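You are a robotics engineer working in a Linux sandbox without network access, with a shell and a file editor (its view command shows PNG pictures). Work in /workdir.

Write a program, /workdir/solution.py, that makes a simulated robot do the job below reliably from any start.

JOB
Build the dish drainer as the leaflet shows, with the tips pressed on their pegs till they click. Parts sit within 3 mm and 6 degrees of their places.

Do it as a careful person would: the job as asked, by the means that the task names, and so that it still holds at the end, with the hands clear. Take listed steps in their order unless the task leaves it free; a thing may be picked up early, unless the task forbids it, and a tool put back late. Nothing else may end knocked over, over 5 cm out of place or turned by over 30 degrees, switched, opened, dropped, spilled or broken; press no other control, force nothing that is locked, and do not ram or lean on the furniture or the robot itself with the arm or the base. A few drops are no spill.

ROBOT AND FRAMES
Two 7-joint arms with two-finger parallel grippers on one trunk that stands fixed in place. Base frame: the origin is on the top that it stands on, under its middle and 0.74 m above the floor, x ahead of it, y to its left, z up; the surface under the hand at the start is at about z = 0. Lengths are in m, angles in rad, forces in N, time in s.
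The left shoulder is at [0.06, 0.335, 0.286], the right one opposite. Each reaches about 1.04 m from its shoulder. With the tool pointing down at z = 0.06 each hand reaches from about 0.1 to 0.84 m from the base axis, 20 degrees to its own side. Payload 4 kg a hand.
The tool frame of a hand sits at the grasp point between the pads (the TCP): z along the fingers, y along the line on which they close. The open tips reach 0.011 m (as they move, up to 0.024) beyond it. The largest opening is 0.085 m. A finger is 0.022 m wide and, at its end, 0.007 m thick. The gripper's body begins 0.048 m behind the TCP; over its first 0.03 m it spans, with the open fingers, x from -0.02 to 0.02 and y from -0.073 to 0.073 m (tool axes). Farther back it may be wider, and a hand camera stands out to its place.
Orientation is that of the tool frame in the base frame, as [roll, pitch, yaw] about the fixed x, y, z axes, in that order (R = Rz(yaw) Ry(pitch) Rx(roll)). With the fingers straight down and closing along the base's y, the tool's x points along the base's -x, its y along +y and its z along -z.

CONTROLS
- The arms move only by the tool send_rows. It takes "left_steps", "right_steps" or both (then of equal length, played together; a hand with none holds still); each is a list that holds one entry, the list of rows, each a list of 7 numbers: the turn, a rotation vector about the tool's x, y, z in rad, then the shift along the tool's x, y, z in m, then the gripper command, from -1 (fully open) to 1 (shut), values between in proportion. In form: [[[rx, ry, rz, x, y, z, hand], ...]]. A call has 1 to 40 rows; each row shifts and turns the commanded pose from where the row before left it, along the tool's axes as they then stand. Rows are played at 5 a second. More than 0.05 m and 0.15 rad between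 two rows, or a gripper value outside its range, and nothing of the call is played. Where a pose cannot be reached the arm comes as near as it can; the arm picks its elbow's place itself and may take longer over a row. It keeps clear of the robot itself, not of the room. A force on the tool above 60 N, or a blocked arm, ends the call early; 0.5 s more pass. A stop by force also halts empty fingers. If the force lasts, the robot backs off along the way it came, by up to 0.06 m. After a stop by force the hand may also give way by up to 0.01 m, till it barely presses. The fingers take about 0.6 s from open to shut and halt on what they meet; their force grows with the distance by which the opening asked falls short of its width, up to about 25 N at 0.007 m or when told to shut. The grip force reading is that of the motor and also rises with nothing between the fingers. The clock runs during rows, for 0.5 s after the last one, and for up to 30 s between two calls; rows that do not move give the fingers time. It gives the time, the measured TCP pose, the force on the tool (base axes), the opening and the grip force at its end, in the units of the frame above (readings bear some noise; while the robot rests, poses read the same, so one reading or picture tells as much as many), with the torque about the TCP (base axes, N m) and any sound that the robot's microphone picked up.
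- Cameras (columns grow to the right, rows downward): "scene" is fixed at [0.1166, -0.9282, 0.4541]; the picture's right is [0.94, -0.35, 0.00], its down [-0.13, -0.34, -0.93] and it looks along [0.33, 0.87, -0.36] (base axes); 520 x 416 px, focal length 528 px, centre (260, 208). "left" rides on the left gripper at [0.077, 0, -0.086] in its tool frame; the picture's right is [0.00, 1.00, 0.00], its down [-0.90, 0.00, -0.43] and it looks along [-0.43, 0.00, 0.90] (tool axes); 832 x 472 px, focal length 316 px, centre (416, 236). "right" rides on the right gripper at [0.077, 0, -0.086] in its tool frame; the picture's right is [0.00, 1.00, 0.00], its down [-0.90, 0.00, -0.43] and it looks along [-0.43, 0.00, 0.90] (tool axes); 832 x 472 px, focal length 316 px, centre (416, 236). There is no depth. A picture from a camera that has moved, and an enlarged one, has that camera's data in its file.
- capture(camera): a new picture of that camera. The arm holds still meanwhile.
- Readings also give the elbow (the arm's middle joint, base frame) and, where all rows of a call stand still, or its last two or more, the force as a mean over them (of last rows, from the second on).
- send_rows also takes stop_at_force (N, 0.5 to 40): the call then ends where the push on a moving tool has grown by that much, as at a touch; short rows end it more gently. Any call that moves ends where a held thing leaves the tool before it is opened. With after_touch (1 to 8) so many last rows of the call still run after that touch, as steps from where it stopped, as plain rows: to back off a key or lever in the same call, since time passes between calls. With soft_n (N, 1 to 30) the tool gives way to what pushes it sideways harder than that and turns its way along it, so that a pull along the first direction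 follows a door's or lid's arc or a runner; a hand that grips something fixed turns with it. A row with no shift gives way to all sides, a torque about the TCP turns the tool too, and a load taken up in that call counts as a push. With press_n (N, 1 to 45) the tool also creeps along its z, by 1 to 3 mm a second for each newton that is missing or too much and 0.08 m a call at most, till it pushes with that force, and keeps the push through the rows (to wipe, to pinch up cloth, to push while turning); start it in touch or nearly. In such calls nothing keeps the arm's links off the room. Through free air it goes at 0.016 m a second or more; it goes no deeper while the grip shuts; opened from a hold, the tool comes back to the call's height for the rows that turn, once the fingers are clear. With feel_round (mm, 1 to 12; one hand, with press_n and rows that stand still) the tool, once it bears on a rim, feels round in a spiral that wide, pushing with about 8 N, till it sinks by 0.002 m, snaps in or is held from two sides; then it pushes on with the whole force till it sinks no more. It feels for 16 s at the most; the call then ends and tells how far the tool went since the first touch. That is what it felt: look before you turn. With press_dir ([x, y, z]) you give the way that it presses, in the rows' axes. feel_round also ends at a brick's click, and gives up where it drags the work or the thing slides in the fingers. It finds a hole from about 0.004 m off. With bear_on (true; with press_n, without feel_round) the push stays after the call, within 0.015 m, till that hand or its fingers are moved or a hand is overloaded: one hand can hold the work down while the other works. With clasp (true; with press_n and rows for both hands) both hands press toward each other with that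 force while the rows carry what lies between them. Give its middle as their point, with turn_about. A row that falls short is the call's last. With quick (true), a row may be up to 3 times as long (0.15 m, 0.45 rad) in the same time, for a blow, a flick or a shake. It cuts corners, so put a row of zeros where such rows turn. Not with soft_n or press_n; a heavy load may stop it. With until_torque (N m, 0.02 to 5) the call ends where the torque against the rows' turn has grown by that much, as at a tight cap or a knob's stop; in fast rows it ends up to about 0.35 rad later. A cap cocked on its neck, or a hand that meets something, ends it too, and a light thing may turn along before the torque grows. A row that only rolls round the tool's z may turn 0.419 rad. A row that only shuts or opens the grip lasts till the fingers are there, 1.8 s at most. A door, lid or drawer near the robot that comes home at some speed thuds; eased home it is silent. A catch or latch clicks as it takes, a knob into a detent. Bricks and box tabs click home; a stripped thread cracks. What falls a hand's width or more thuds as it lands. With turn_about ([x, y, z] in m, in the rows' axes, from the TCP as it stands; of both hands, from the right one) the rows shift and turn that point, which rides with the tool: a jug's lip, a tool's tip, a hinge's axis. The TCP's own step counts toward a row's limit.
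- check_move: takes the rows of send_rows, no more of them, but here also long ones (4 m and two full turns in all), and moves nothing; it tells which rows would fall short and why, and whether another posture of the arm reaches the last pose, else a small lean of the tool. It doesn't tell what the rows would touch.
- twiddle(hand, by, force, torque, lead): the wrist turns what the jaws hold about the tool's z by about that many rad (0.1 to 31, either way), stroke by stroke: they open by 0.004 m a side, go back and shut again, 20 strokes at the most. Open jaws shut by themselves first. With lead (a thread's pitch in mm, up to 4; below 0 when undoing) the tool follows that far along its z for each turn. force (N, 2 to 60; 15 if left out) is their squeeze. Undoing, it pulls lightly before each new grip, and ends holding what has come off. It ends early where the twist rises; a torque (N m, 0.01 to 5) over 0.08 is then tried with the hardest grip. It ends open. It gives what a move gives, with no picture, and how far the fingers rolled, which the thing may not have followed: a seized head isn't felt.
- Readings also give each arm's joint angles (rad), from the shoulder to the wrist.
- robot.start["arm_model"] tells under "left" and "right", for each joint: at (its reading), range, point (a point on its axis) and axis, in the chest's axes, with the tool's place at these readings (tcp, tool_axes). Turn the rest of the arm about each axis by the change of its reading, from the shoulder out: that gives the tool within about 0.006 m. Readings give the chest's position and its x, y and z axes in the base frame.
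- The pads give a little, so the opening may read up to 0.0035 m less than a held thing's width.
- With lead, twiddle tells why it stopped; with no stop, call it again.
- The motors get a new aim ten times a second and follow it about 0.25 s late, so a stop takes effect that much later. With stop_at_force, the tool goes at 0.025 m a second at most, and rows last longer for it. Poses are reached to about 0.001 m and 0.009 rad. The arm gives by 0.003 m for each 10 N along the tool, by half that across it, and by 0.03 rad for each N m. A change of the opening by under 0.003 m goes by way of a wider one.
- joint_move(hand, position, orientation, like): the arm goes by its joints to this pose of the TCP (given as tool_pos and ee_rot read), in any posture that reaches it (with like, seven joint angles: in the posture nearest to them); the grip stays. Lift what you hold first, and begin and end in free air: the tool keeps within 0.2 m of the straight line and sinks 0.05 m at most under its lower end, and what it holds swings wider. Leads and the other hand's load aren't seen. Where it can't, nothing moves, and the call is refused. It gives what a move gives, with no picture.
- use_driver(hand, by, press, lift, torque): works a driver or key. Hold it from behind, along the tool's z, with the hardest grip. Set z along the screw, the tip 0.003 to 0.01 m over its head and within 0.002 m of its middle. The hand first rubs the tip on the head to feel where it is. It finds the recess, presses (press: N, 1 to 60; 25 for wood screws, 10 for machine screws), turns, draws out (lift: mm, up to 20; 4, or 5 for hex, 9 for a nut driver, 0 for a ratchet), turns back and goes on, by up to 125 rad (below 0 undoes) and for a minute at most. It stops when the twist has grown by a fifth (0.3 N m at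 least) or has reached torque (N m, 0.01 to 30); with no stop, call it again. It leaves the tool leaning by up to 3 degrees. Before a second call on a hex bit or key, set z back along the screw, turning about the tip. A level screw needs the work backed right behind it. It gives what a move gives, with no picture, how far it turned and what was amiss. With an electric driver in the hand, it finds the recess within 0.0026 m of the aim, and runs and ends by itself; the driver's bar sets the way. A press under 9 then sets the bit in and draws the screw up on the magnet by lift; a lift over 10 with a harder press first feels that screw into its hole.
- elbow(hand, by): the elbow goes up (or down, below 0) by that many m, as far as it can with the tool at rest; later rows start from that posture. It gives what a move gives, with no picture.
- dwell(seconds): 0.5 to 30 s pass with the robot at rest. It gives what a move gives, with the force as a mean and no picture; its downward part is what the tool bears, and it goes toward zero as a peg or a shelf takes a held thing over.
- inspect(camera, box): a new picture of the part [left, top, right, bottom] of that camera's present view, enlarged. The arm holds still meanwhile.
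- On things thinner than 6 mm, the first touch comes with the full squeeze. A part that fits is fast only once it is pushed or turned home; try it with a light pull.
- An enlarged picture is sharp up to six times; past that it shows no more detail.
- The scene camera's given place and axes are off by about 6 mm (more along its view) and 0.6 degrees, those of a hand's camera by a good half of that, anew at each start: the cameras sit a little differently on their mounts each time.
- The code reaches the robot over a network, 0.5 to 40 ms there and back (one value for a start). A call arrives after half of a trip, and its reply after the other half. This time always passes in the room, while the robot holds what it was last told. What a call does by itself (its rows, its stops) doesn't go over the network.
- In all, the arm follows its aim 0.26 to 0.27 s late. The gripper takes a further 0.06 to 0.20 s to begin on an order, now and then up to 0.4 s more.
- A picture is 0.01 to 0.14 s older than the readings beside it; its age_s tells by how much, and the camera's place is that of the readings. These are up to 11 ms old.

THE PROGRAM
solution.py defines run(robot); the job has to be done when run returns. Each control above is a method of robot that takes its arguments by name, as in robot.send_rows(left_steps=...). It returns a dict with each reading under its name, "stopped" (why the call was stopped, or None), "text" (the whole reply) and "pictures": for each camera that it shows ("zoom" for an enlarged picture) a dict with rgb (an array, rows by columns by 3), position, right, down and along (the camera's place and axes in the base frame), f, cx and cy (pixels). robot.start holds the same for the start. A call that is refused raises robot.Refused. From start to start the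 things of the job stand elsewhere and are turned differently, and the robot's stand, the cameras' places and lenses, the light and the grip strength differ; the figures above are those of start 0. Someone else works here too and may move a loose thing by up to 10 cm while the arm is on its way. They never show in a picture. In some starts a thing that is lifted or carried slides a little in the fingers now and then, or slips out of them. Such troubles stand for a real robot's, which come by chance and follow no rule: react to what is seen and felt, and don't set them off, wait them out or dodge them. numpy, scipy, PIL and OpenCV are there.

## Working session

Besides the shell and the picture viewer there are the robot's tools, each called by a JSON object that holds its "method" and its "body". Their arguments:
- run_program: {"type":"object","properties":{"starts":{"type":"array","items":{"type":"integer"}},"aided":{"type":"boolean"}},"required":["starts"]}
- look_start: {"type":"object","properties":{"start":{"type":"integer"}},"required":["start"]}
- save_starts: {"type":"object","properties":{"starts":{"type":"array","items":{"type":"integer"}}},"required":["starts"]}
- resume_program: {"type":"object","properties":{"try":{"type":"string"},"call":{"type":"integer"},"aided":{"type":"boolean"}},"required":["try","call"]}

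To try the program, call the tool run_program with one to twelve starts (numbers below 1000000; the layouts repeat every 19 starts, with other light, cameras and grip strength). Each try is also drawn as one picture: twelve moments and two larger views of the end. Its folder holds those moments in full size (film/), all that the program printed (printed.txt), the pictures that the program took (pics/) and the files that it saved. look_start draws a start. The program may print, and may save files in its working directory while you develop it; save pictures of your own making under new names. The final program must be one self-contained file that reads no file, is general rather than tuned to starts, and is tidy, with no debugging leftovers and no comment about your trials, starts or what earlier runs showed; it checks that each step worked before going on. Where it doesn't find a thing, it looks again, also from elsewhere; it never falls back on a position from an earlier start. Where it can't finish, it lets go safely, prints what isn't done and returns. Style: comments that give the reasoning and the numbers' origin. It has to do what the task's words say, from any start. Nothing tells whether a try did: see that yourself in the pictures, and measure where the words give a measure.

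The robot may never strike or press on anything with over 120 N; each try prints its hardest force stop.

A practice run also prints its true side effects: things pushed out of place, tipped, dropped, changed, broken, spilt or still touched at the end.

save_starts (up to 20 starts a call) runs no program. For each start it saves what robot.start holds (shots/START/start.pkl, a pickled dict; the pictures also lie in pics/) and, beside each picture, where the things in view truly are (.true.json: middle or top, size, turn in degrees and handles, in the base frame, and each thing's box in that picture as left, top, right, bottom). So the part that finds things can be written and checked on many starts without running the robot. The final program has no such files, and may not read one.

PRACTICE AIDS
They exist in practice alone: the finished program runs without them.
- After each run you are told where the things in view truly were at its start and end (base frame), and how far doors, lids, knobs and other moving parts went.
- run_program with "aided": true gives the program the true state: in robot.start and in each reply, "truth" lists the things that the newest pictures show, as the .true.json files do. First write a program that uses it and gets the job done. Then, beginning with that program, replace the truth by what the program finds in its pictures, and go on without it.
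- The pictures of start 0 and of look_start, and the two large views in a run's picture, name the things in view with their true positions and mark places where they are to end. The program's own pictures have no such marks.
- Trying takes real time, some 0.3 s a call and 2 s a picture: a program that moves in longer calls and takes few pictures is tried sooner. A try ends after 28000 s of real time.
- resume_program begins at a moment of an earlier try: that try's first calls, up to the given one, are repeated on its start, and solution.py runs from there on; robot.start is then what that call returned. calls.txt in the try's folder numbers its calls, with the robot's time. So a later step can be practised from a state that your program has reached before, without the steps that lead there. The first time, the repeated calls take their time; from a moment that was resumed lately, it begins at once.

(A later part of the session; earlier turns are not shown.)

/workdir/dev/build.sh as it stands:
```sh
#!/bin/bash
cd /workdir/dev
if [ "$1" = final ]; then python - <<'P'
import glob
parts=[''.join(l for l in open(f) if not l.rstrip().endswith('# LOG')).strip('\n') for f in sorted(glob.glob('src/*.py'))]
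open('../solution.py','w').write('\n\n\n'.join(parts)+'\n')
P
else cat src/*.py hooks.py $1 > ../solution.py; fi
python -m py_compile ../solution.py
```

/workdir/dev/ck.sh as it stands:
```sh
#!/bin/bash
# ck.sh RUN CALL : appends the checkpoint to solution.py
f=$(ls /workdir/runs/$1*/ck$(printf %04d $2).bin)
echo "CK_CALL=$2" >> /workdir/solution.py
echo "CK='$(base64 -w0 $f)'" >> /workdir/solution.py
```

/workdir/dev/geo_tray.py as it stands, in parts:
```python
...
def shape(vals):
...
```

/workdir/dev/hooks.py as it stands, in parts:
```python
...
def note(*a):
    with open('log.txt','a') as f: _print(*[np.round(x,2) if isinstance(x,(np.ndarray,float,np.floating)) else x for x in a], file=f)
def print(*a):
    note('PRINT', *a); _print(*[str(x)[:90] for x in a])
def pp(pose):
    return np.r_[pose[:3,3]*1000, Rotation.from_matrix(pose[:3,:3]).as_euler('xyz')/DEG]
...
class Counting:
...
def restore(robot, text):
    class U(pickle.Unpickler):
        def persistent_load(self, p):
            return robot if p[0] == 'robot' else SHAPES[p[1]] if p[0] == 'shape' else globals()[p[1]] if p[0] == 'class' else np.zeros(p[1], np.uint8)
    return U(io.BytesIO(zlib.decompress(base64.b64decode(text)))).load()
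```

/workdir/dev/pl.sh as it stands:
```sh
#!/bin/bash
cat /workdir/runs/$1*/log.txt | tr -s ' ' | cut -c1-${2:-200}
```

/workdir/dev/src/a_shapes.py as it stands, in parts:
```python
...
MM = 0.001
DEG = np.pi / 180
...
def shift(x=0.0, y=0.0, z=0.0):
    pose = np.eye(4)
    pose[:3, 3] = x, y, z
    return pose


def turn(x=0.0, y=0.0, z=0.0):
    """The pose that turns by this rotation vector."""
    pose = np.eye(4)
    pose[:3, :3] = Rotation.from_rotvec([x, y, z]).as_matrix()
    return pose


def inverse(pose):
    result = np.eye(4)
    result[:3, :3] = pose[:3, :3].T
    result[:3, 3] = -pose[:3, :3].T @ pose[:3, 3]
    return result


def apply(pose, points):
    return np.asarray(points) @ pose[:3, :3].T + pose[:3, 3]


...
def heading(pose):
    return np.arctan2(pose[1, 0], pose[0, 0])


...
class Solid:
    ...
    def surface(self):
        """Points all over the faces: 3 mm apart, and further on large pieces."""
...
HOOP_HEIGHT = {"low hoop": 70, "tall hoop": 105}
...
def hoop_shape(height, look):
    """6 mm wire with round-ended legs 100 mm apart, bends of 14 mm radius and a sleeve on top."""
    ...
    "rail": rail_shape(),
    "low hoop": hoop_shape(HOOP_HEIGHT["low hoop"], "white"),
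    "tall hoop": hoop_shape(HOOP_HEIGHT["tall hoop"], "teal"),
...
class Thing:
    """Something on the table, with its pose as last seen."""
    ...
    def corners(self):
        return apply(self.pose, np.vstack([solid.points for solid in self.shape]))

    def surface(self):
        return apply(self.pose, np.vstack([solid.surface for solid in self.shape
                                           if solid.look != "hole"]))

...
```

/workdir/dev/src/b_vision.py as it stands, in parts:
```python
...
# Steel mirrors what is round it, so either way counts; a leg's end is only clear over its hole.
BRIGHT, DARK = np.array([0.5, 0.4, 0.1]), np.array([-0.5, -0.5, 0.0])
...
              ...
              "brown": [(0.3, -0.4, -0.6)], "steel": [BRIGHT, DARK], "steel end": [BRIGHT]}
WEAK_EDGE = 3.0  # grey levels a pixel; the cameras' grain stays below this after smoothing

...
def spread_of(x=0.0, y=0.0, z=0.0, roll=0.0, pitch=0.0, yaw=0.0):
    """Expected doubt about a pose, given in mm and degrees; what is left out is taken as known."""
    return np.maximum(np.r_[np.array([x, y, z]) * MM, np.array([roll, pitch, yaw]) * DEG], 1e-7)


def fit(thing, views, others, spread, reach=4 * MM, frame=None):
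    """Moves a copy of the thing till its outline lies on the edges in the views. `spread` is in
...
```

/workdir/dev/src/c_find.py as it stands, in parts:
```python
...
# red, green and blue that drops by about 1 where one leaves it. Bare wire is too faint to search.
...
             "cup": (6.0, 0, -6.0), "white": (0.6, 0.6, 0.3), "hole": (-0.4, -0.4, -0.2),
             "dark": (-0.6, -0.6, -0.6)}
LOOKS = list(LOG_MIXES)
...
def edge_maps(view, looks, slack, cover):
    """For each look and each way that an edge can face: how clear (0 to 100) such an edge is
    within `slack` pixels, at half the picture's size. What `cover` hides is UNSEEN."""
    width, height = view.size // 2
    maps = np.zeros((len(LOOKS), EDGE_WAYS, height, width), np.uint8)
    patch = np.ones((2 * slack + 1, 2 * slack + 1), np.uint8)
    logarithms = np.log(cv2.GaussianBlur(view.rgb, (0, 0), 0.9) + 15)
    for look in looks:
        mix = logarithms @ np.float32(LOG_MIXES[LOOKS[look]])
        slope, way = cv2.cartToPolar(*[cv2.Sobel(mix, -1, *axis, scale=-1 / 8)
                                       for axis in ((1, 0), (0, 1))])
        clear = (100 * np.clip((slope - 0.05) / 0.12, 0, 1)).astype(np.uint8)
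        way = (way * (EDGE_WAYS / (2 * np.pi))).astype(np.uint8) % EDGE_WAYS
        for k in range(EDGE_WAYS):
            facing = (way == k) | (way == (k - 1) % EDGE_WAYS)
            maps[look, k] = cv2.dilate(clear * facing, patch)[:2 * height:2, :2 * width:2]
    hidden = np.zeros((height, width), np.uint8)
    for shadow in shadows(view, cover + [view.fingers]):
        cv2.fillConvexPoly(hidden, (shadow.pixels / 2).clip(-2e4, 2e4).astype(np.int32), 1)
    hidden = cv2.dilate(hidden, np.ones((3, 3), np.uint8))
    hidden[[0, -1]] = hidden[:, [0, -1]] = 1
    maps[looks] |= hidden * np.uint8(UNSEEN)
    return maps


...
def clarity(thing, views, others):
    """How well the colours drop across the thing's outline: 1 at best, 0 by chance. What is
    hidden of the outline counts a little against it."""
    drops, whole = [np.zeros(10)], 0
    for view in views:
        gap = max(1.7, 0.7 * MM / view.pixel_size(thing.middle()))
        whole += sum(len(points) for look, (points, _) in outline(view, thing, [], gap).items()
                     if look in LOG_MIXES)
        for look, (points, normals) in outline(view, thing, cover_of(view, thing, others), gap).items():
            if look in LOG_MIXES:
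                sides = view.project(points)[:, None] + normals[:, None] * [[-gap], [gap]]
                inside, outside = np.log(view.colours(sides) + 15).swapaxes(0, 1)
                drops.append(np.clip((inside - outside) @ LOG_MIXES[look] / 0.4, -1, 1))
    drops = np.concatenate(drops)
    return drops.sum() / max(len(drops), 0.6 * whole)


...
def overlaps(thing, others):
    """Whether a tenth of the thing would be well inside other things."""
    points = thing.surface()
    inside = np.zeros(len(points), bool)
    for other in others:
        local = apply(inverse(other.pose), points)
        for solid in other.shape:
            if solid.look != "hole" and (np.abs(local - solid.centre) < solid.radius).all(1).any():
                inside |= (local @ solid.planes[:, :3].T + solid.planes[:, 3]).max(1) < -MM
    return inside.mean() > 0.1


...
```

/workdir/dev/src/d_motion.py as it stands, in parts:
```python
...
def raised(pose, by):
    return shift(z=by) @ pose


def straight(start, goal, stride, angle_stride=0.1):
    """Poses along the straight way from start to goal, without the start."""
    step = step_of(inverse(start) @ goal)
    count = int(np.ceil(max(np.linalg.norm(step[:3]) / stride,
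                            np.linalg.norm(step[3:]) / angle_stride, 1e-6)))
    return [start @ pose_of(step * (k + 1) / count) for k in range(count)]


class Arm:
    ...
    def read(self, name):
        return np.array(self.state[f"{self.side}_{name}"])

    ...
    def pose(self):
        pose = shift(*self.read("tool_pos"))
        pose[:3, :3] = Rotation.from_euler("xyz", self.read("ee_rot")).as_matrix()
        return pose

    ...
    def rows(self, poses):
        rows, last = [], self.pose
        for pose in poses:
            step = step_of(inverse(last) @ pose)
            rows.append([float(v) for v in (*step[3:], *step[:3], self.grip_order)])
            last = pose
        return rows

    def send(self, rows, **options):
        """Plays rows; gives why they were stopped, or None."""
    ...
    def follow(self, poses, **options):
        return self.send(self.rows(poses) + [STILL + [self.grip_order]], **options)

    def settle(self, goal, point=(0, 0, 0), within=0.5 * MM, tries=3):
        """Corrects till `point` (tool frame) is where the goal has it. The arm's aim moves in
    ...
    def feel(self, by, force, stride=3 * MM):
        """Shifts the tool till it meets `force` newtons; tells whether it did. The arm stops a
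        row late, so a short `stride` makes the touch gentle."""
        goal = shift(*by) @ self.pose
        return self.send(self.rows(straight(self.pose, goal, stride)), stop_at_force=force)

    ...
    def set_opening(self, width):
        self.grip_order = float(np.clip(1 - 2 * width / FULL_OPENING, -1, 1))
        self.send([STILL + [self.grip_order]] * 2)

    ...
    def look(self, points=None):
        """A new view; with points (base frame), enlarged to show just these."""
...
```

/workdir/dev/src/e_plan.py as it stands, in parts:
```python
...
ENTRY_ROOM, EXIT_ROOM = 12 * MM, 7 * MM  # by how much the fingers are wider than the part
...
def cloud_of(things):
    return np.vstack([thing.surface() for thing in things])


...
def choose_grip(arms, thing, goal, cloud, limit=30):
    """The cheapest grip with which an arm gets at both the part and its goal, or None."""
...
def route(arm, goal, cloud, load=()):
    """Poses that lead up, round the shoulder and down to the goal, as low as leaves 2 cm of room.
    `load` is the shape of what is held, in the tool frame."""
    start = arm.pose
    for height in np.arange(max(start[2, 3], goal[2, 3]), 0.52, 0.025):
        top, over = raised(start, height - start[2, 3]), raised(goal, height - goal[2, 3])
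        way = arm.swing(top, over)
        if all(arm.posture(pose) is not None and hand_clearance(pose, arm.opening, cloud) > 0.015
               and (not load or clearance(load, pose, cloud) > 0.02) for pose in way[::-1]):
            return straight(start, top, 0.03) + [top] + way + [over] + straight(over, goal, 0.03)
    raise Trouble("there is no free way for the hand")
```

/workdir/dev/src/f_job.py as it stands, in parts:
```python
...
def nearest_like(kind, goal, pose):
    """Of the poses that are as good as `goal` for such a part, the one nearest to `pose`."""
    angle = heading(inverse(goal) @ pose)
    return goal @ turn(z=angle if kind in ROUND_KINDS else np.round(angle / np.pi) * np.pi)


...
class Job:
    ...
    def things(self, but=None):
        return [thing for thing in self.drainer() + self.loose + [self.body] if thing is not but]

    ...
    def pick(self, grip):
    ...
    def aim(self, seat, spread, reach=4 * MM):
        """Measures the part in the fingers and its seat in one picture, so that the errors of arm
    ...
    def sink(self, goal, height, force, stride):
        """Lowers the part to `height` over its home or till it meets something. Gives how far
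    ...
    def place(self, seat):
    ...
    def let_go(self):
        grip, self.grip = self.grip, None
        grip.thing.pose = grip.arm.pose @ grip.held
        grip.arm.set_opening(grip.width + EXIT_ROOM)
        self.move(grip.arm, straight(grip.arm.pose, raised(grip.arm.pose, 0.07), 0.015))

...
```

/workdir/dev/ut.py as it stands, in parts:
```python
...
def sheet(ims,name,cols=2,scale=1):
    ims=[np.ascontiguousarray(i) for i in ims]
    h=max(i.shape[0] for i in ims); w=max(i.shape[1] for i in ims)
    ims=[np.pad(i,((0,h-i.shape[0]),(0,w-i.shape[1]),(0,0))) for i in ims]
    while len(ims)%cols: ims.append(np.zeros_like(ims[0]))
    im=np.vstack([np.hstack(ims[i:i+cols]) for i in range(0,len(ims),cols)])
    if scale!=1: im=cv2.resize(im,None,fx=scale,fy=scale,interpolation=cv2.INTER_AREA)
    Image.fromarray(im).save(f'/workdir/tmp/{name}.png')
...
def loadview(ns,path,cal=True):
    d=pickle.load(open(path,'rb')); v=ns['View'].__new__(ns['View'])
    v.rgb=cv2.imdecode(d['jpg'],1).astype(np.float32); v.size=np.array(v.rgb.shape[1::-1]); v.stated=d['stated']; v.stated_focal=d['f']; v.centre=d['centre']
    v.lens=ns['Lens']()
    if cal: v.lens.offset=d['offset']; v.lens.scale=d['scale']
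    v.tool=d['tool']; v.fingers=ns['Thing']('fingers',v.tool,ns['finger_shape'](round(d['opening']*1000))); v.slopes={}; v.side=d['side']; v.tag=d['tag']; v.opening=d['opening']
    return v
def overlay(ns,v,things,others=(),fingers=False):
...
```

```bash
cd /workdir; dev/pl.sh 015_start101 | head -70
```

```text
calibrated right 0.78 [414.53 29.4 0.03 0. -0. -90. ] [ 3.11 -0.83 -0.06 4.15 -1.88 1.83] 100.7
calibrated left 0.84 [414.91 29.53 0.07 0. -0. -89.94] [ 2.02 2.86 -4.53 -3.13 -3.04 -6.17] 100.76
 found hoop holder (424 308 0 | 0 0 100) 0.96 (382 300 0 | 0 0 100) 0.52
 found peg holder (393 -214 0 | 0 0 85) 0.83 (423 -135 0 | 0 0 172) 0.25
 found tall hoop (425 308 7 | 1 0 100) 0.94 (467 316 7 | 0 0 100) 0.94 (507 323 7 | 1 0 100) 0.94 (346 290 7 | 0 0 100) 0.41
 found low hoop (383 301 7 | 0 0 100) 0.93 (341 293 7 | 0 0 100) 0.93 (386 284 7 | 0 0 103) 0.80
 found divider (439 -217 7 | 1 0 86) 0.92 (484 -220 7 | 0 0 86) 0.92 (424 -192 7 | 0 0 158) 0.20
 found peg (305 -208 7 | 0 0 0) 0.92 (394 -213 7 | 0 0 0) 0.90 (350 -211 7 | 0 0 0) 0.90 (427 -214 8 | 0 0 0) 0.23
 found rail (148 -95 0 | 0 0 96) 0.98 (222 218 0 | 0 0 96) 0.98
 found cup (604 -278 0 | 0 0 13) 0.90
 found tip (488 -369 0 | 0 0 0) 0.90 (426 -346 0 | 0 0 0) 0.90 (162 -271 0 | 0 0 0) 0.77 (542 349 0 | 0 0 0) 0.37
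CHECKPOINT 37 rail 1 real 161
rail 1 left cost 0.45 [148.06 -95.37 26.36 180. -0. -83.39] [ 464.85 87.58 34.95 -180. -0. -89.94] 118.5
 pre-pick [-0.06 1.03 0.22 -0. 0. 0.13] 0.99 15
 closed 22.0 27.1 [-0.2 0.1 -0.6] [ 0.8 -0.66 0.82]
 held [-0.42 0.18 -1.32 0.05 0.06 -0.15] 0.97 0.94 16
 base tray [-0.63 -0.13 -0.05] 0.63 0.06
 held [-0.02 -0. -0.03 0.07 -0.01 0. ] 0.97 0.95 17
 base tray [-0.31 0.25 -0.05] 0.58 0.07
 sink 16 -> [ 0.28 -0.24 15.87] [-0.1 0.6 0. ]
 sink -3 -> [ 0.48 -0.19 0.97] [-0.9 0.9 1.1]
 placed [-0.83 -0.55 0.06 -0.01 0.64 0.1 ] 1.0 0.98 18
CHECKPOINT 55 rail 2 real 205
rail 2 left cost 3.12 [231.01 147.18 26.38 180. -0. -83.26] [ 363.95 15.68 34.95 -180. -0. -90.04] 178.6
 pre-pick [-0.45 0.77 -0.04 -0. 0. 0.12] 0.96 19
 closed 0.0 19.3 [-0.3 0.1 -1.1] [ 0.39 -1.27 0.36]
PRINT rail 2: it is not in the fingers
 found rail (152 218 0 | 0 0 94) 0.99 (155 182 0 | 0 0 94) 0.68
rail 2 right cost 3.17 [ 157.83 146.2 26.25 -180. -0. 94.13] [363.95 15.68 34.95 180. 0. 89.96] 203.4
 pre-pick [-0.32 1.48 0.48 0. 0. 0.01] 0.98 23
 closed 22.0 26.8 [-0.6 0.1 -0.1] [-0.02 0.72 -0.93]
 held [ 1.22 0.37 -0.51 0.1 0.68 0.27] 0.94 0.94 24
 base tray [ 1.22 -0.04 0.08] 0.88 0.16
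 held [-0.02 0.01 0.05 -0.07 0.05 -0.01] 0.93 0.93 25
 base tray [ 0.04 0.07 -0.06] 0.83 0.15
 sink 16 -> [-0.1 1.2 16.62] [-0.3 1.9 -1.2]
 sink -3 -> [-0.02 1. 0.52] [ 0.7 2.5 -0.3]
 placed [-0.25 0.7 0.27 -0.04 -0.04 0.11] 1.0 0.97 26
CHECKPOINT 91 hoop 4 real 274
hoop 4 left cost 0.51 [342.03 293.66 87.51 179.67 -0. -79.79] [414.17 50.99 88.22 180. 0. -0.45] 245.0
 pre-pick [ 0.34 1.03 0.07 -0.31 -0. -0.03] 0.9 27
 closed 12.0 27.0 [-0.1 -0.7 -0.3] [-0.35 -0.6 0.12]
 held [-0.04 0.18 -1.36 0.71 -0.42 0.03] 0.74 0.37 28
 base rail [-0.14 0.23 0.07] 1.0 0.41
 base rail [-0.14 -0.49 0.03] 0.89 0.5
 held [-0.03 -0.03 -0.07 -0.06 0.02 -0.05] 0.75 0.43 29
 base rail [ 0.11 0.29 -0.01] 1.0 0.36
 base rail [ 0.06 0.18 -0.02] 0.91 0.46
 sink 17 -> [-0.19 0.34 16.16] [-0.1 0.7 -0.3]
 sink -3 -> [0.51 0.24 0.56] [1.1 0.2 0.5]
 placed [-0.5 0.19 0.04 0.18 0.32 0.18] 0.96 0.81 30
CHECKPOINT 110 hoop 3 real 312
hoop 3 left cost 0.28 [510.45 324.3 122.43 178.75 -0.04 -79.69] [414.49 87.22 123.26 180. 0. 0.09] 281.8
 pre-pick [-0.77 0.34 0.07 0.39 0. -0.09] 0.96 31
 closed 12.1 26.5 [-0.5 -0.4 1.1] [-0.16 -0.38 -0.38]
 held [-0.45 0.09 -1.1 0.23 -0. 0.02] 0.84 0.77 32
 base rail [ 0. -0.31 0.02] 1.0 0.42
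 base rail [ 0.22 -0.15 0.01] 0.89 0.49
 held [ 0.04 0.01 -0.06 0.01 -0.08 -0. ] 0.85 0.77 33
 base rail [ 0.04 0.19 -0. ] 1.0 0.41
 base rail [-0.05 0.21 0.02] 0.88 0.46
 sink 17 -> [-0.06 0.91 16.09] [ 0.1 0.3 -0.8]
 sink -3 -> [0.71 0.08 0.39] [0.2 0. 0.6]
 placed [-0.6 -0.53 0.03 0.26 0.03 0.05] 0.97 0.96 34
CHECKPOINT 130 hoop 2 real 352
hoop 2 left cost 0.29 [468.92 316.8 122.48 178.41 -0.02 -79.73] [414.58 123.19 123.26 180. 0. -0.01] 315.0
 pre-pick [ 0.3 0.61 0.09 0.09 0. -0.05] 0.96 35
 closed 11.9 26.6 [-1. -0.1 0.1] [-0.09 0.36 0.14]
 held [-0.32 0.13 -0.83 0.05 -0.08 0.02] 0.85 0.77 36
 base rail [0.2 0.04 0.01] 1.0 0.39
```

```bash
cd /workdir; dev/pl.sh 015_start101 | sed -n '71,100p'; echo ======; dev/pl.sh 015_start102 | grep -A12 "CHECKPOINT .* hoop 4"; echo =====; dev/pl.sh 015_start104; echo ====; dev/pl.sh 015_start103 | grep -B4 -A6 "PRINT tip"
```

```text
 base rail [0.21 0.17 0.01] 0.94 0.42
 held [-0.02 -0.01 -0.04 -0. -0.01 -0.02] 0.85 0.77 37
 base rail [-0.08 -0.06 0. ] 1.0 0.38
 base rail [-0.21 -0.17 0. ] 0.98 0.39
 sink 17 -> [ 0.6 0.16 16.68] [0.1 0.7 0.3]
 sink -3 -> [ 0.27 -0.77 0.28] [-0.5 0. 0.9]
 placed [ 0.24 -0.32 0.01 -0.34 0.17 -0.41] 0.17 0.02 38
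PRINT hoop 2: it is not in its seat
 found tall hoop (424 308 7 | 1 0 100) 0.95 (428 293 7 | 0 0 101) 0.76
PRINT hoop 2: there is none that a hand can get at
CHECKPOINT 157 hoop 1 real 412
PRINT hoop 1: there is none that a hand can get at
CHECKPOINT 157 hoop 5 real 413
PRINT hoop 5: there is none that a hand can get at
CHECKPOINT 157 peg 1 real 414
peg 1 right cost 0.02 [ 394.96 -213.61 100.68 -180. -0. 105. ] [ 477.19 -46.34 101.26 -180. 0. 119.98] 360.0
 pre-pick [ 0.73 -0.19 0.03 -0. 0. -0. ] 0.92 42
 closed 11.9 26.3 [ 0.5 -0.3 0.4] [ 0.81 -0.8 0.09]
 held [ 0.92 0.32 -0.29 0.19 -0.37 0.04] 0.82 0.65 43
 base tray [-0.45 0.37 0.1 ] 0.7 0.49
 held [ 0.09 0.06 -0.08 0.01 -0.05 0.01] 0.77 0.62 44
 base tray [ 0.02 -0.17 0.01] 0.67 0.44
 sink 16 -> [ 0.37 -0.01 16.47] [-0.1 0.6 -0.1]
 sink -3 -> [ 0.28 -0.27 -0.04] [-0.4 0.8 4.4]
 placed [-0.38 -0.18 0.01 -0.07 0.12 -0. ] 1.0 0.92 45
CHECKPOINT 178 peg 2 real 465
peg 2 right cost 0.03 [ 350.4 -211.37 100.67 180. 0. 120. ] [ 414.45 -46.24 101.22 -180. 0. 135.02] 398.9
 pre-pick [ 0.12 0.82 0.03 -0. 0. -0. ] 0.92 46
 closed 11.7 26.2 [-0.8 0.1 0.8] [0.68 0.76 1.79]
 held [ 0.47 0.36 -0.43 0.23 -0.54 -0. ] 0.75 0.63 47
======
CHECKPOINT 79 hoop 4 real 246
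hoop 4 left cost 3.94 [223.75 320.36 84.64 178.39 45.02 -88.24] [ 407.59 52.64 85.32 -180. 45. 179.92] 224.3
 pre-pick [ 0.54 0.68 0.09 -0.91 0. 0.31] 0.19 23
PRINT hoop 4: it is not where it was
 found low hoop (263 328 7 | 1 0 93) 0.96 (222 326 7 | 0 0 93) 0.95
PRINT hoop 4: there is none that a hand can get at
CHECKPOINT 92 hoop 3 real 276
hoop 3 left cost 0.25 [393.63 336.33 122.49 179.18 0.02 -86.74] [414.72 88.36 123.16 180. 0. 0.06] 252.5
 pre-pick [-1.33 -0.14 0.06 0.73 0. -0.14] 0.96 27
 closed 11.8 35.8 [ 0.4 -0.1 0.5] [-1.36 0.53 -0.53]
 held [-0.31 0.64 -0.1 0.76 -0.16 0.02] 0.7 0.79 28
 base rail [0.38 0.01 0.05] 0.99 0.43
 base rail [ 0.62 -0.42 -0. ] 0.93 0.54
=====
calibrated right 0.84 [ 415.45 -170.03 -0.03 0. -0. -89.97] [ 3.02 0.46 -8. -2.84 0.67 -2.67] 100.35
PRINT there is no free way for the hand
PRINT Not done: ['rail 1', 'rail 2', 'hoop 4', 'hoop 3', 'hoop 2', 'hoop 1', 'hoop 5', 'peg 1', 'peg 2', 'peg 3', 'tip 1', 'tip 2', 'tip 3', 'cup', 'divider 1', 'divider 2']
====
CHECKPOINT 233 tip 1 real 661
tip 1 right cost 0.17 [ 459.16 -324.04 26.41 180. -0. 60. ] [427.17 -96.71 120.6 180. -0. 119.89] 503.7
 pre-pick [-0.24 0.06 -0.01 -0. 0. 0. ] 0.9 55
 closed 0.1 32.9 [ 0.9 -0.1 1.1] [-0.02 -0.72 -0.3 ]
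PRINT tip 1: it is not in the fingers
 found tip (387 -371 0 | 0 0 0) 0.91 (254 -337 0 | 0 0 0) 0.89
tip 1 right cost 0.15 [ 387.59 -371.29 26.42 -180. -0. 105. ] [427.17 -96.71 120.6 180. -0. 119.89] 531.9
 pre-pick [ 0.17 0.08 0.02 -0. 0. -0. ] 0.91 59
 closed 20.5 44.7 [0.9 0.2 0.4] [ 0.34 -1.59 0.16]
 held [ 0.78 0.56 0.38 -0.05 -0.51 0.01] 0.74 0.58 60
 base peg [-0.11 -0.09 -0. ] 1.0 0.06
```

```bash
cd /workdir; dev/pl.sh 015_start103 | grep -A200 "CHECKPOINT .* tip 3" | cut -c1-230; for s in 101 102; do dev/pl.sh 015_start$s | grep -A200 "CHECKPOINT .* cup" | grep -v "base\|held\|pre-pick\|closed"| cut -c1-230; done
```

```text
CHECKPOINT 289 tip 3 real 839
tip 3 right cost 5.06 [ 151.89 -246.07 27.06 -180. 30. 45. ] [ 296.43 -90.21 121.26 -180. 30. 134.8 ] 603.7
 pre-pick [ 0.41 0.09 -0.17 -0. 0. 0. ] 0.9 67
 closed 20.7 45.1 [-0.1 -0.2 0. ] [-0.2 1.48 0.01]
 held [-0.61 0.44 -0.09 -0.02 0.77 0. ] 0.95 0.33 68
 base peg [-0.28 0.13 -0. ] 1.0 0.13
 held [-0.02 0.04 0.04 -0.07 0.1 0. ] 0.92 0.31 69
 base peg [0.37 0.03 0. ] 1.0 0.1
 sink 9 -> [-0.56 0.79 8.65] [ 0.1 -0.7 0.3]
 sink 0 -> [0.43 0.75 5.33] [-0.1 0.7 0.6]
 heard snap
 sink -8 -> [0.03 0.87 0.18] [-0.3 0.5 0.7]
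 placed [-0.83 -1.35 0.06 -0.66 -0.13 0. ] 1.0 0.92 70
CHECKPOINT 309 cup real 895
cup right cost 1.24 [ 235.57 -527.75 77.65 180. -0. -51.68] [ 365.06 -178.99 86.16 180. -0. -0.04] 638.9
 pre-pick [ 0.63 -0.06 0.12 0. -0. -0.11] 0.83 71
 closed 3.0 40.1 [ 0.8 0.3 -0.4] [0.63 0.28 1.33]
 held [ 0.02 0.65 -0.08 -0.11 -0.08 0.05] 0.92 0.56 72
 base tray [-0.12 0.01 0. ] 0.97 0.05
 held [ 0.01 0.03 -0.02 0.02 -0.03 -0.03] 0.93 0.58 73
 base tray [-0.27 -0.23 0.08] 0.91 0.11
 sink 6 -> [-0.09 -0.8 6.96] [ 0.2 0.2 -1.6]
 sink -3 -> [-0.29 -0.5 -0.34] [0.2 0. 0.7]
 placed [ 0.63 1.32 0. 0.32 -0.04 -0.19] 0.97 0.71 74
CHECKPOINT 328 divider 1 real 952
divider 1 right cost 0.13 [ 454.96 -249.96 97.6 -178.49 0.08 89.57] [ 342.96 -157.04 101.19 180. 0. 90.04] 673.6
 pre-pick [ 0.12 0.36 0.06 0.17 -0. 0.04] 0.93 75
 closed 4.0 40.3 [-0.5 -0.2 2.3] [-0.05 1.4 0.44]
 held [ 0.68 0.65 0.57 -0.01 -0.13 -0.57] 0.81 0.79 76
 base cup [ 0.29 0.92 359.86] 0.78 0.86
 held [ 0.04 0.07 0.03 0.02 -0.11 -0.17] 0.85 0.79 77
 base cup [-0.06 -0.18 -0.03] 0.74 0.87
 sink 72 -> [ 1.1 -0.21 72.27] [-0.2 -0.3 0.8]
 sink -3 -> [0.3 0.29 0.27] [ 0.7 -0.4 0.9]
 placed [-0.22 -0.07 0.01 -0.18 -0.2 -0.54] 1.0 0.94 78
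CHECKPOINT 348 divider 2 real 1023
divider 2 right cost 0.13 [ 410.92 -249.63 97.63 -178.52 0.1 89.84] [ 385.79 -156.33 101.19 180. 0. 89.87] 708.0
 pre-pick [-0.27 0.45 0.03 0.34 0. -0.69] 0.91 79
 closed 4.0 40.7 [-0.2 -0.5 0.4] [ 0.11 -0.98 0.56]
 held [ 0.9 0.42 0.49 0.19 -0.18 0.17] 0.79 0.8 80
 base cup [-0.31 0.05 -0.18] 0.79 0.84
 held [ 0.05 0.04 -0.07 -0.15 0.01 0. ] 0.8 0.75 81
 base cup [0.09 0.16 0.02] 0.74 0.85
 sink 72 -> [-0.52 1.28 71.23] [ 0.2 -0.8 -1. ]
 sink -3 -> [-0.52 0.98 0.13] [ 0.6 -0.4 0.3]
 placed [-0.16 0.57 0.02 -0.23 -0.21 0.13] 1.0 0.94 82
PRINT Not done: []
CHECKPOINT 269 cup real 759
cup right cost 0.33 [ 610.08 -301.1 77.56 180. 0. 13.28] [ 414.43 -129. 86.12 180. 0. 0.04] 543.4
 sink 6 -> [-0.22 -0.21 7.27] [-0.9 -1. -0.6]
 sink -3 -> [0.55 0.09 0.37] [0.2 0.2 0. ]
 placed [-0.39 -0.4 0.02 -0.12 0.19 -0.23] 0.93 0.55 69
CHECKPOINT 286 divider 1 real 813
divider 1 right cost 0.1 [ 485.01 -220.95 97.61 -179.54 -0.02 86.08] [ 435.78 -106.24 101.15 -180. 0. 90.02] 572.4
 sink 72 -> [-0.67 0.19 71.99] [-0.5 -1.2 0.3]
 sink -3 -> [ 0.03 -0.12 0.19] [-0.2 1. 0.3]
 placed [-0.59 1.79 0.01 0.35 -0.86 -0.16] 0.97 0.93 73
CHECKPOINT 306 divider 2 real 857
divider 2 right cost 0.14 [ 441.37 -217.51 97.6 -178.9 0.13 86.03] [ 393.2 -105.56 101.15 -180. 0. 89.84] 605.8
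 sink 72 -> [-0.22 -0.18 71.81] [-0.2 -0.1 0.9]
 sink -3 -> [-0.02 -0. 0.21] [0.7 1.9 0.9]
 placed [-0.32 1.13 0.01 0.4 -0.5 -0.03] 0.99 0.94 77
PRINT Not done: ['hoop 2', 'hoop 1', 'hoop 5']
CHECKPOINT 280 cup real 833
cup right cost 0.42 [ 488.7 -415.58 77.76 -180. -0. -51.57] [ 414.56 -128.18 86.06 180. 0. -0.04] 582.4
 sink 6 -> [-0.64 0.52 12.1 ] [-0.7 0. 0.6]
 sink 6 -> [ 0.67 -1.01 0.21] [-0.6 1.1 -0.2]
 sink -3 -> [ 0.67 -1.29 0.18] [0.2 0. 0.6]
 placed [-0.57 0.32 -0.06 0.08 -0.07 -0.69] 0.96 0.36 66
CHECKPOINT 300 divider 1 real 887
divider 1 right cost 0.11 [ 497.81 -212.8 97.61 -179.15 0.03 96.17] [ 393.89 -105.15 101.09 -180. 0. 90.01] 620.8
 sink 72 -> [ 0.27 -0.36 71.08] [ 0.5 0.1 -0.6]
 sink -3 -> [ 0.07 -0.26 0.48] [-0.1 0.1 0.1]
 placed [-0. 0.42 0.01 -0.08 0.1 0.15] 1.0 0.94 70
CHECKPOINT 317 divider 2 real 938
divider 2 right cost 0.12 [ 454.23 -217.46 97.61 -178.89 0.04 96.25] [ 436.38 -104.78 101.09 -180. 0. 89.35] 652.8
 sink 72 -> [-0.89 1.04 71.29] [ 0. -0.1 0.2]
 sink -3 -> [-0.31 0.33 0.69] [-1.1 0.9 0.4]
 placed [ 0.23 1.59 -0. 0.2 0.28 -0.04] 0.98 0.94 74
PRINT Not done: ['hoop 4', 'hoop 5']
```

```bash
cd /workdir/dev; cat >> ut.py <<'P'
def rundir(run): return glob.glob(f'/workdir/runs/{run}*')[0]
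def fits(run):
    f=open(rundir(run)+'/fits.pkl','rb'); out=[]
    while True:
        try: out.append(pickle.load(f))
        except EOFError: return out
def view(ns,run,n): return loadview(ns,rundir(run)+f'/v{n:03d}.pkl')
def shown(ns,run,n,size=(700,420),F=None):
    v=view(ns,run,n); fs=[f for f in (F or fits(run)) if f['views']==[n]]
    T=ns['Thing']; im=overlay(ns,v,[T(f['kind'],f['result'][0]) for f in fs],[T(*o) for o in fs[0]['others'] if o[0]!='robot' and o[0] not in [f['kind'] for f in fs]] if fs else [])
    k=min(size[0]/im.shape[1],size[1]/im.shape[0])
    return cv2.resize(im,None,fx=k,fy=k,interpolation=cv2.INTER_AREA)
def full():
    ns={}; exec(''.join(open(f).read() for f in sorted(glob.glob('/workdir/dev/src/*.py')))+open('/workdir/dev/hooks.py').read(),ns); ns['fit']=ns['_fit']; ns['note']=lambda *a: print(*[np.round(x,2) if isinstance(x,(np.ndarray,float)) else x for x in a]); return ns
def loadck(ns,run,call):
    import base64
    return ns['restore'](None,base64.b64encode(open(rundir(run)+f'/ck{call:04d}.bin','rb').read()))
P
python - <<'P'
from ut import *
ns=full()
sheet([shown(ns,'015_start101',38),shown(ns,'015_start102',23)],'o',2)
job=loadck(ns,'015_start102',92)
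for t in job.loose: print(t.kind,ns['pp'](t.pose).round(1))
P
cd ..; for s in 101 102 103; do dev/pl.sh 015_start$s | awk '/^hoop/{h=1;printf "%s %s: ",$1,$2} /^peg/{h=0} h&&/sink -3|placed/{printf "%s ",$0} h&&/placed/{print ""}'; echo; done
```

```text
leaflet [560.8  22.9   0.1   0.    0.    0.9]
hoop holder [306.8 331.3  -0.4   0.   -0.   93.1]
peg holder [ 406.4 -222.6   -0.    -0.     0.    96.2]
tall hoop [308.  331.6   7.8   1.   -0.   93.2]
tall hoop [350.4 334.    7.8   0.7  -0.   93.1]
tall hoop [392.  336.3   7.8   0.8  -0.   93.3]
low hoop [264.9 329.    7.8   0.2   0.   93.1]
divider [ 452.5 -217.7    8.     1.1    0.    96.2]
divider [ 496.5 -213.     8.     0.9    0.    96.2]
peg [ 318.5 -231.5    8.     0.     0.     0. ]
peg [ 363.3 -226.9    8.     0.    -0.    -0. ]
peg [ 407.9 -222.2    8.     0.    -0.    -0. ]
cup [ 507.1 -401.     0.2   -0.     0.   128.4]
tip [ 223.  -212.7   -0.     0.     0.    -0. ]
tip [ 223.7 -324.    -0.    -0.     0.    -0. ]
tip [ 620.  -236.2   -0.     0.    -0.    -0. ]
low hoop [263.6 328.9   7.8   1.3  -0.   93.1]
hoop 4:  sink -3 -> [0.51 0.24 0.56] [1.1 0.2 0.5]  placed [-0.5 0.19 0.04 0.18 0.32 0.18] 0.96 0.81 30 
hoop 3:  sink -3 -> [0.71 0.08 0.39] [0.2 0. 0.6]  placed [-0.6 -0.53 0.03 0.26 0.03 0.05] 0.97 0.96 34 
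hoop 2:  sink -3 -> [ 0.27 -0.77 0.28] [-0.5 0. 0.9]  placed [ 0.24 -0.32 0.01 -0.34 0.17 -0.41] 0.17 0.02 38 

hoop 4: hoop 3:  sink -3 -> [-0.61 -1.25 -1.42] [1.2 1. 4.7]  placed [ 0.23 1.06 -0.05 -0.05 0.41 0.25] 0.94 0.96 30 
hoop 2:  sink -3 -> [-0.31 0.65 -0.21] [ 0.1 -0.3 0.3]  placed [-0.17 -1.06 -0.06 1.52 0.38 -0.07] 0.96 0.96 34 
hoop 1:  sink -3 -> [-0.49 0.27 -0.18] [-0.6 -0.2 0.8]  placed [-0.72 -0.21 -0.07 0.21 0.27 0.04] 0.96 0.96 38 

hoop 4:  sink -3 -> [-0.22 -1.58 1.37] [ 0.8 -0.1 0.7]  placed [-0.47 0.76 0.08 3.43 -0.08 -0.12] 0.93 0.93 26 
hoop 3:  sink -3 -> [ 0.18 -0.9 -0.11] [0.9 1.1 1.1]  placed [-0.38 0.38 -0.05 0.01 0.26 -0.1 ] 0.95 0.96 30 
hoop 2:  sink -3 -> [ 0.82 -5.8 2. ] [-0.3 1. 1.1]  placed [ 0.38 -0.15 0. 0.62 0.63 -1.47] 0.27 0.33 34 
hoop 1:  sink -3 -> [ 0.6 0.69 -0.23] [-0.2 0.4 0. ]  placed [-0.39 -0.4 -0.04 0.08 0.23 -0.14] 0.96 0.96 38 
hoop 5:  sink -3 -> [-0.78 0.49 0.37] [-0.1 -0.3 0.2]  placed [ 0.13 -0.41 0.06 1.78 0.2 -0.12] 0.92 0.93 42 
```

View /workdir/tmp/o.png

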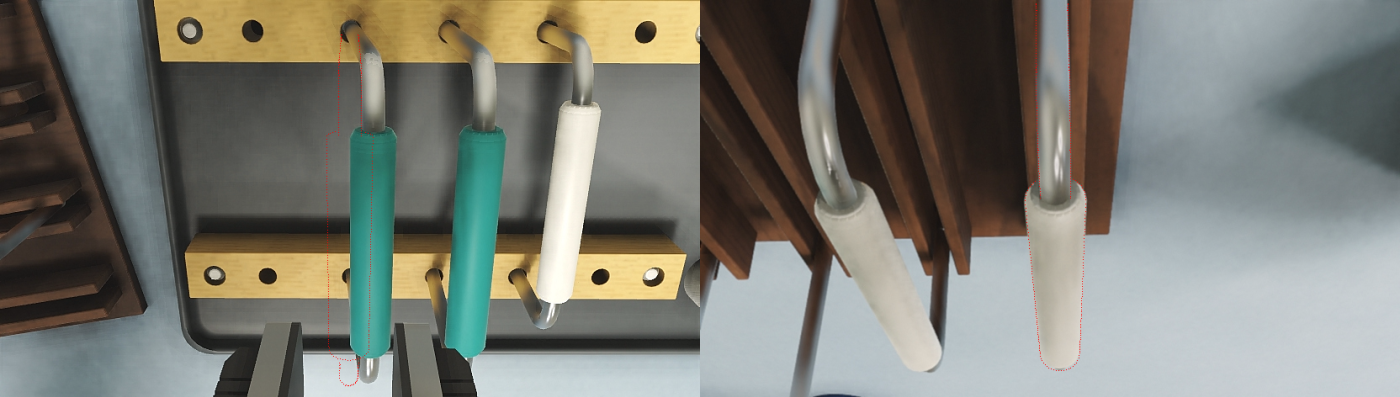

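```bash
cd /workdir/dev; python - <<'P'
s=open('src/c_find.py').read()
s=s.replace('''LOG_MIXES = {"teal": (-1.4, 1.4, 0), "wood": (0.2, 2.0, -2.0), "brown": (2.4, -2.4, 0),
             "cup": (6.0, 0, -6.0), "white": (0.6, 0.6, 0.3), "hole": (-0.4, -0.4, -0.2),
             "dark": (-0.6, -0.6, -0.6)}''','''LOG_MIXES = {"teal": [(-1.4, 1.4, 0)], "wood": [(0.2, 2.0, -2.0)], "brown": [(2.4, -2.4, 0)],
             "cup": [(6, 0, -6)], "white": [(0.6, 0.6, 0.3)], "hole": [(-0.4, -0.4, -0.2)],
             "sleeve": [(0.6, 0.6, 0.3), (4, 0, -4)], "dark": [(-0.6, -0.6, -0.6)]}''')
s=s.replace('''    for look in looks:
        mix = logarithms @ np.float32(LOG_MIXES[LOOKS[look]])
        slope, way = cv2.cartToPolar(*[cv2.Sobel(mix, -1, *axis, scale=-1 / 8)
''','''    for look, mix in [(look, mix) for look in looks for mix in LOG_MIXES[LOOKS[look]]]:
        level = logarithms @ np.float32(mix)
        slope, way = cv2.cartToPolar(*[cv2.Sobel(level, -1, *axis, scale=-1 / 8)
''')
s=s.replace('''            maps[look, k] = cv2.dilate(clear * facing, patch)[:2 * height:2, :2 * width:2]
''','''            near = cv2.dilate(clear * facing, patch)[:2 * height:2, :2 * width:2]
            maps[look, k] = np.maximum(maps[look, k], near)
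''')
s=s.replace('''                drops.append(np.clip((inside - outside) @ LOG_MIXES[look] / 0.4, -1, 1))
''','''                drop = ((inside - outside) @ np.transpose(LOG_MIXES[look])).max(1)
                drops.append(np.clip(drop / 0.4, -1, 1))
''')
s=s.replace('''    """Whether a tenth of the thing would be well inside other things."""
    points = thing.surface()
''','''    """Whether a tenth of the thing's core would be inside other things."""
    points = apply(thing.pose, np.vstack([0.6 * solid.surface + 0.4 * solid.centre
                                          for solid in thing.shape if solid.look != "hole"]))
''')
s=s.replace(".max(1) < -MM\n",".max(1) < 0\n")
open('src/c_find.py','w').write(s)
s=open('src/a_shapes.py').read()
s=s.replace('hoop_shape(HOOP_HEIGHT["low hoop"], "white")','hoop_shape(HOOP_HEIGHT["low hoop"], "sleeve")')
open('src/a_shapes.py','w').write(s)
s=open('src/b_vision.py').read()
a=s.index('BRIGHT, DARK ='); b=s.index('WEAK_EDGE =')
s=s[:a]+'''BRIGHT, DARK, WARM = np.array([(0.5, 0.4, 0.1), (-0.5, -0.5, 0.0), (1.0, 0.2, -0.8)])
EDGE_MIXES = {"white": [BRIGHT], "hole": [DARK], "dark": [DARK], "wood": [(0.8, 0.2, -1.0)],
              "teal": [(-1.0, 0.7, 0.3), 0.3 * DARK], "cup": [WARM], "brown": [(0.3, -0.4, -0.6)],
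              "sleeve": [BRIGHT, (1.5, 0, -1.5)], "steel": [BRIGHT, DARK], "steel end": [BRIGHT]}
'''+s[b:]
open('src/b_vision.py','w').write(s)
s=open('src/e_plan.py').read()
s=s.replace('''    for height in np.arange(max(start[2, 3], goal[2, 3]), 0.52, 0.025):
        top, over = raised(start, height - start[2, 3]), raised(goal, height - goal[2, 3])
''','''    for height in np.arange(min(max(start[2, 3], goal[2, 3]), 0.2), 0.52, 0.025):
        top, over = [raised(end, max(height - end[2, 3], 0)) for end in (start, goal)]
''')
open('src/e_plan.py','w').write(s)
P
cat > ../tmp/exp4.py <<'P'
def lean_of(job, seat, thing, arm):
    home = nearest_like(seat.kind, seat.pose(job.tray), thing.pose)
    view = arm.look(thing.corners())
    best=None
    for r in (-3,0,3):
        t=Thing(thing.kind, home @ shift(z=.011) @ turn(x=r*DEG) @ shift(z=-.011))
        p,share,_=fit(t,[view],job.things(thing),spread_of(1,1,.3,2,.5,2))
        if best is None or share>best[0]: best=(share,p)
    thing.pose=best[1]
    return pp(inverse(home)@best[1])[[0,1,3,5]], (inverse(home)@best[1]@shift(z=.055))[1,3]*1000, best[0]
def run(robot):
    robot=Counting(robot,CK_CALL)
    job=restore(robot,CK); job.state.update(robot.start)
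    seat=[s for s in job.seats if not s.part][0]
    thing=[t for t in job.loose if t.kind==seat.kind][0]
    g=choose_grip(job.arms,thing,seat.pose(job.tray),cloud_of(job.things(thing)))
    job.pick(g); job.place(seat); arm=g.arm
    for k,(tw,dy) in enumerate([(0,0),(2,0),(0,.7),(2,.7),(0,-.7),(2,-.7),(0,1.2),(2,1.2),(0,0),(2,0),(2,-1.2),(0,-1.2)]):
        goal=job.aim(seat,spread_of(1,.7,1,2,2,.7))
        arm.settle(raised(goal,.003)@shift(y=dy*MM), g.held[:3,3])
        job.sink(goal,-2*MM,2.5,1*MM)
        st=None
        if tw:
            p=arm.pose
            st=arm.send(arm.rows([shift(*p[:3,3])@turn(z=a*DEG)@shift(*-p[:3,3])@p for a in np.arange(1,13)*0.25]),until_torque=0.12)
            note('  twist',heading(inverse(p)@arm.pose)/DEG,arm.read('wrist_torque'),arm.read('force'),str(st)[:40])
        a=pp(inverse(goal@g.held)@arm.pose@g.held)[[0,1,2,3,5]]
        job.let_go()
        robot.dwell(seconds=2)
        note('TRIAL',tw,dy,a,'->',*lean_of(job,seat,thing,arm))
        goal=thing.pose@inverse(g.held)
        arm.set_opening(g.width+ENTRY_ROOM)
        arm.settle(raised(goal,.03)); arm.feel(goal[:3,3]-arm.pose[:3,3],6); arm.set_opening(0); job.grip=g
        arm.follow(straight(arm.pose,raised(arm.pose,.005),.002))
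P
./build.sh ../tmp/exp4.py; ./ck.sh 015_start101 110
```

```text
(no output)
```

{"method": "resume_program", "body": {"try": "015_start101", "call": 110}}

```text
start 101: the program ran to its end; ended at 546 s after 186 calls; force stops 0; side effects: dd hoop1 is still touched; picture: runs/016_start101/film.png
truly, at the start (base frame, m): drainer rail middle [0.222, 0.22, 0.011], turned -83.0 degrees; drainer rail middle [0.148, -0.094, 0.011], turned -83.0 degrees; tall plate hoop middle [0.468, 0.318, 0.064], turned -80.0 degrees; tall plate hoop middle [0.426, 0.31, 0.064], turned -80.0 degrees; tall plate hoop middle [0.509, 0.325, 0.064], turned -80.0 degrees; low plate hoop middle [0.383, 0.302, 0.046], turned -80.0 degrees; low plate hoop middle [0.342, 0.295, 0.046], turned -80.0 degrees; glass peg middle [0.306, -0.207, 0.058], turned 86.0 degrees; glass peg middle [0.351, -0.21, 0.058], turned 86.0 degrees; glass peg middle [0.396, -0.213, 0.058], turned 86.0 degrees; cutlery cup middle [0.606, -0.277, 0.04], turned 103.0 degrees; cup divider middle [0.441, -0.216, 0.054], turned -94.0 degrees; cup divider middle [0.485, -0.219, 0.054], turned -94.0 degrees; peg tip middle [0.489, -0.369, 0.01], turned 105.0 degrees; peg tip middle [0.428, -0.345, 0.01], turned 146.0 degrees; peg tip middle [0.162, -0.269, 0.01], turned -40.0 degrees
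truly, at the end (base frame, m): drainer rail middle [0.364, 0.088, 0.019], turned -90.0 degrees; drainer rail middle [0.464, 0.089, 0.019], turned -90.0 degrees; tall plate hoop middle [0.468, 0.318, 0.064], turned -80.0 degrees; tall plate hoop middle [0.415, 0.086, 0.069], turned 1.0 degrees; tall plate hoop middle [0.509, 0.325, 0.064], turned -80.0 degrees; low plate hoop middle [0.383, 0.302, 0.046], turned -80.0 degrees; low plate hoop middle [0.415, 0.05, 0.046], turned 1.0 degrees; glass peg middle [0.306, -0.207, 0.058], turned 86.0 degrees; glass peg middle [0.351, -0.21, 0.058], turned 86.0 degrees; glass peg middle [0.396, -0.213, 0.058], turned 86.0 degrees; cutlery cup middle [0.606, -0.277, 0.04], turned 103.0 degrees; cup divider middle [0.441, -0.216, 0.054], turned -94.0 degrees; cup divider middle [0.485, -0.219, 0.054], turned -94.0 degrees; peg tip middle [0.489, -0.369, 0.01], turned 105.0 degrees; peg tip middle [0.428, -0.345, 0.01], turned 146.0 degrees; peg tip middle [0.162, -0.269, 0.01], turned -40.0 degrees
```

```bash
cd /workdir; dev/pl.sh 016 | grep "TRIAL\|twist\|STOP"
```

```text
TRIAL 0 0 [-0.09 -0.03 0.13 -0.15 -0.17] -> [ 0.06 -0.07 -1.94 0.03] 1.79 0.94
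 STOPPED stopped in row 10 (left hand): the torque grew by the amount asked; the commanded pose is now the measured one
 twist -2.01 [-0.02 -0.01 -0.09] [0. 0.7 0.2] stopped in row 10 (left hand): the torqu
TRIAL 2 0 [ 0.19 -0.27 1.14 -0.01 1.95] -> [ 0.59 -0.3 -0.85 1.43] 0.52 0.96
TRIAL 0 0.7 [ 0.51 1.48 -0.02 -0.14 0. ] -> [-0.18 0.24 -1.56 -0.24] 1.73 0.97
 STOPPED stopped in row 8 (left hand): the torque grew by the amount asked; the commanded pose is now the measured one
 twist -1.49 [-0.03 0.02 -0.08] [-0.2 0. 1.2] stopped in row 8 (left hand): the torque
TRIAL 2 0.7 [ 0.53 1.16 0.49 -0.33 1.45] -> [-0.14 -0.37 -1.43 1.29] 1.01 0.96
TRIAL 0 -0.7 [-0.29 -0.66 0.35 -0.21 0.11] -> [ 0.15 -0.02 0.18 0.21] -0.2 0.97
 STOPPED stopped in row 7 (left hand): the torque grew by the amount asked; the commanded pose is now the measured one
 twist -0.69 [-0.05 0.01 -0.04] [0.2 0.1 0.2] stopped in row 7 (left hand): the torque
TRIAL 2 -0.7 [-0.87 -0.86 -0. 0.41 1.02] -> [-1.01 0.28 0.22 0.78] 0.06 0.96
TRIAL 0 1.2 [-0.26 1.73 0.17 -0.15 -0. ] -> [-0.24 0.42 -1.04 0.11] 1.43 0.95
 STOPPED stopped in row 6 (left hand): the torque grew by the amount asked; the commanded pose is now the measured one
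 twist -0.79 [ 0.03 0. -0.05] [ 0.8 0.3 -0.7] stopped in row 6 (left hand): the torque
TRIAL 2 1.2 [0.12 1.94 0.16 0.08 0.99] -> [-0.26 -0.22 -1.39 0.75] 1.12 0.96
TRIAL 0 0 [-0.87 -0.55 1.1 0.08 -0.23] -> [ 0.2 -0.03 -3. -0.39] 2.85 0.93
 STOPPED stopped in row 7 (left hand): the torque grew by the amount asked; the commanded pose is now the measured one
 twist -1.09 [ 0.05 -0.01 -0.03] [0.2 0.6 0.1] stopped in row 7 (left hand): the torque
TRIAL 2 0 [0.02 0.87 0.63 0.06 1.2 ] -> [ 0.06 -0.49 -1.53 0.97] 0.98 0.95
 STOPPED stopped in row 7 (left hand): the torque grew by the amount asked; the commanded pose is now the measured one
 twist -0.8 [ 0. 0.04 -0.05] [-0.3 0.6 0.8] stopped in row 7 (left hand): the torque
TRIAL 2 -1.2 [ 0.45 -0.78 0.06 -0.32 0.81] -> [0.03 0.15 0.21 0.77] -0.05 0.96
TRIAL 0 -1.2 [-0.83 0.01 0.27 0.05 0.07] -> [-0.22 0.24 -1.65 0.15] 1.83 0.95
```

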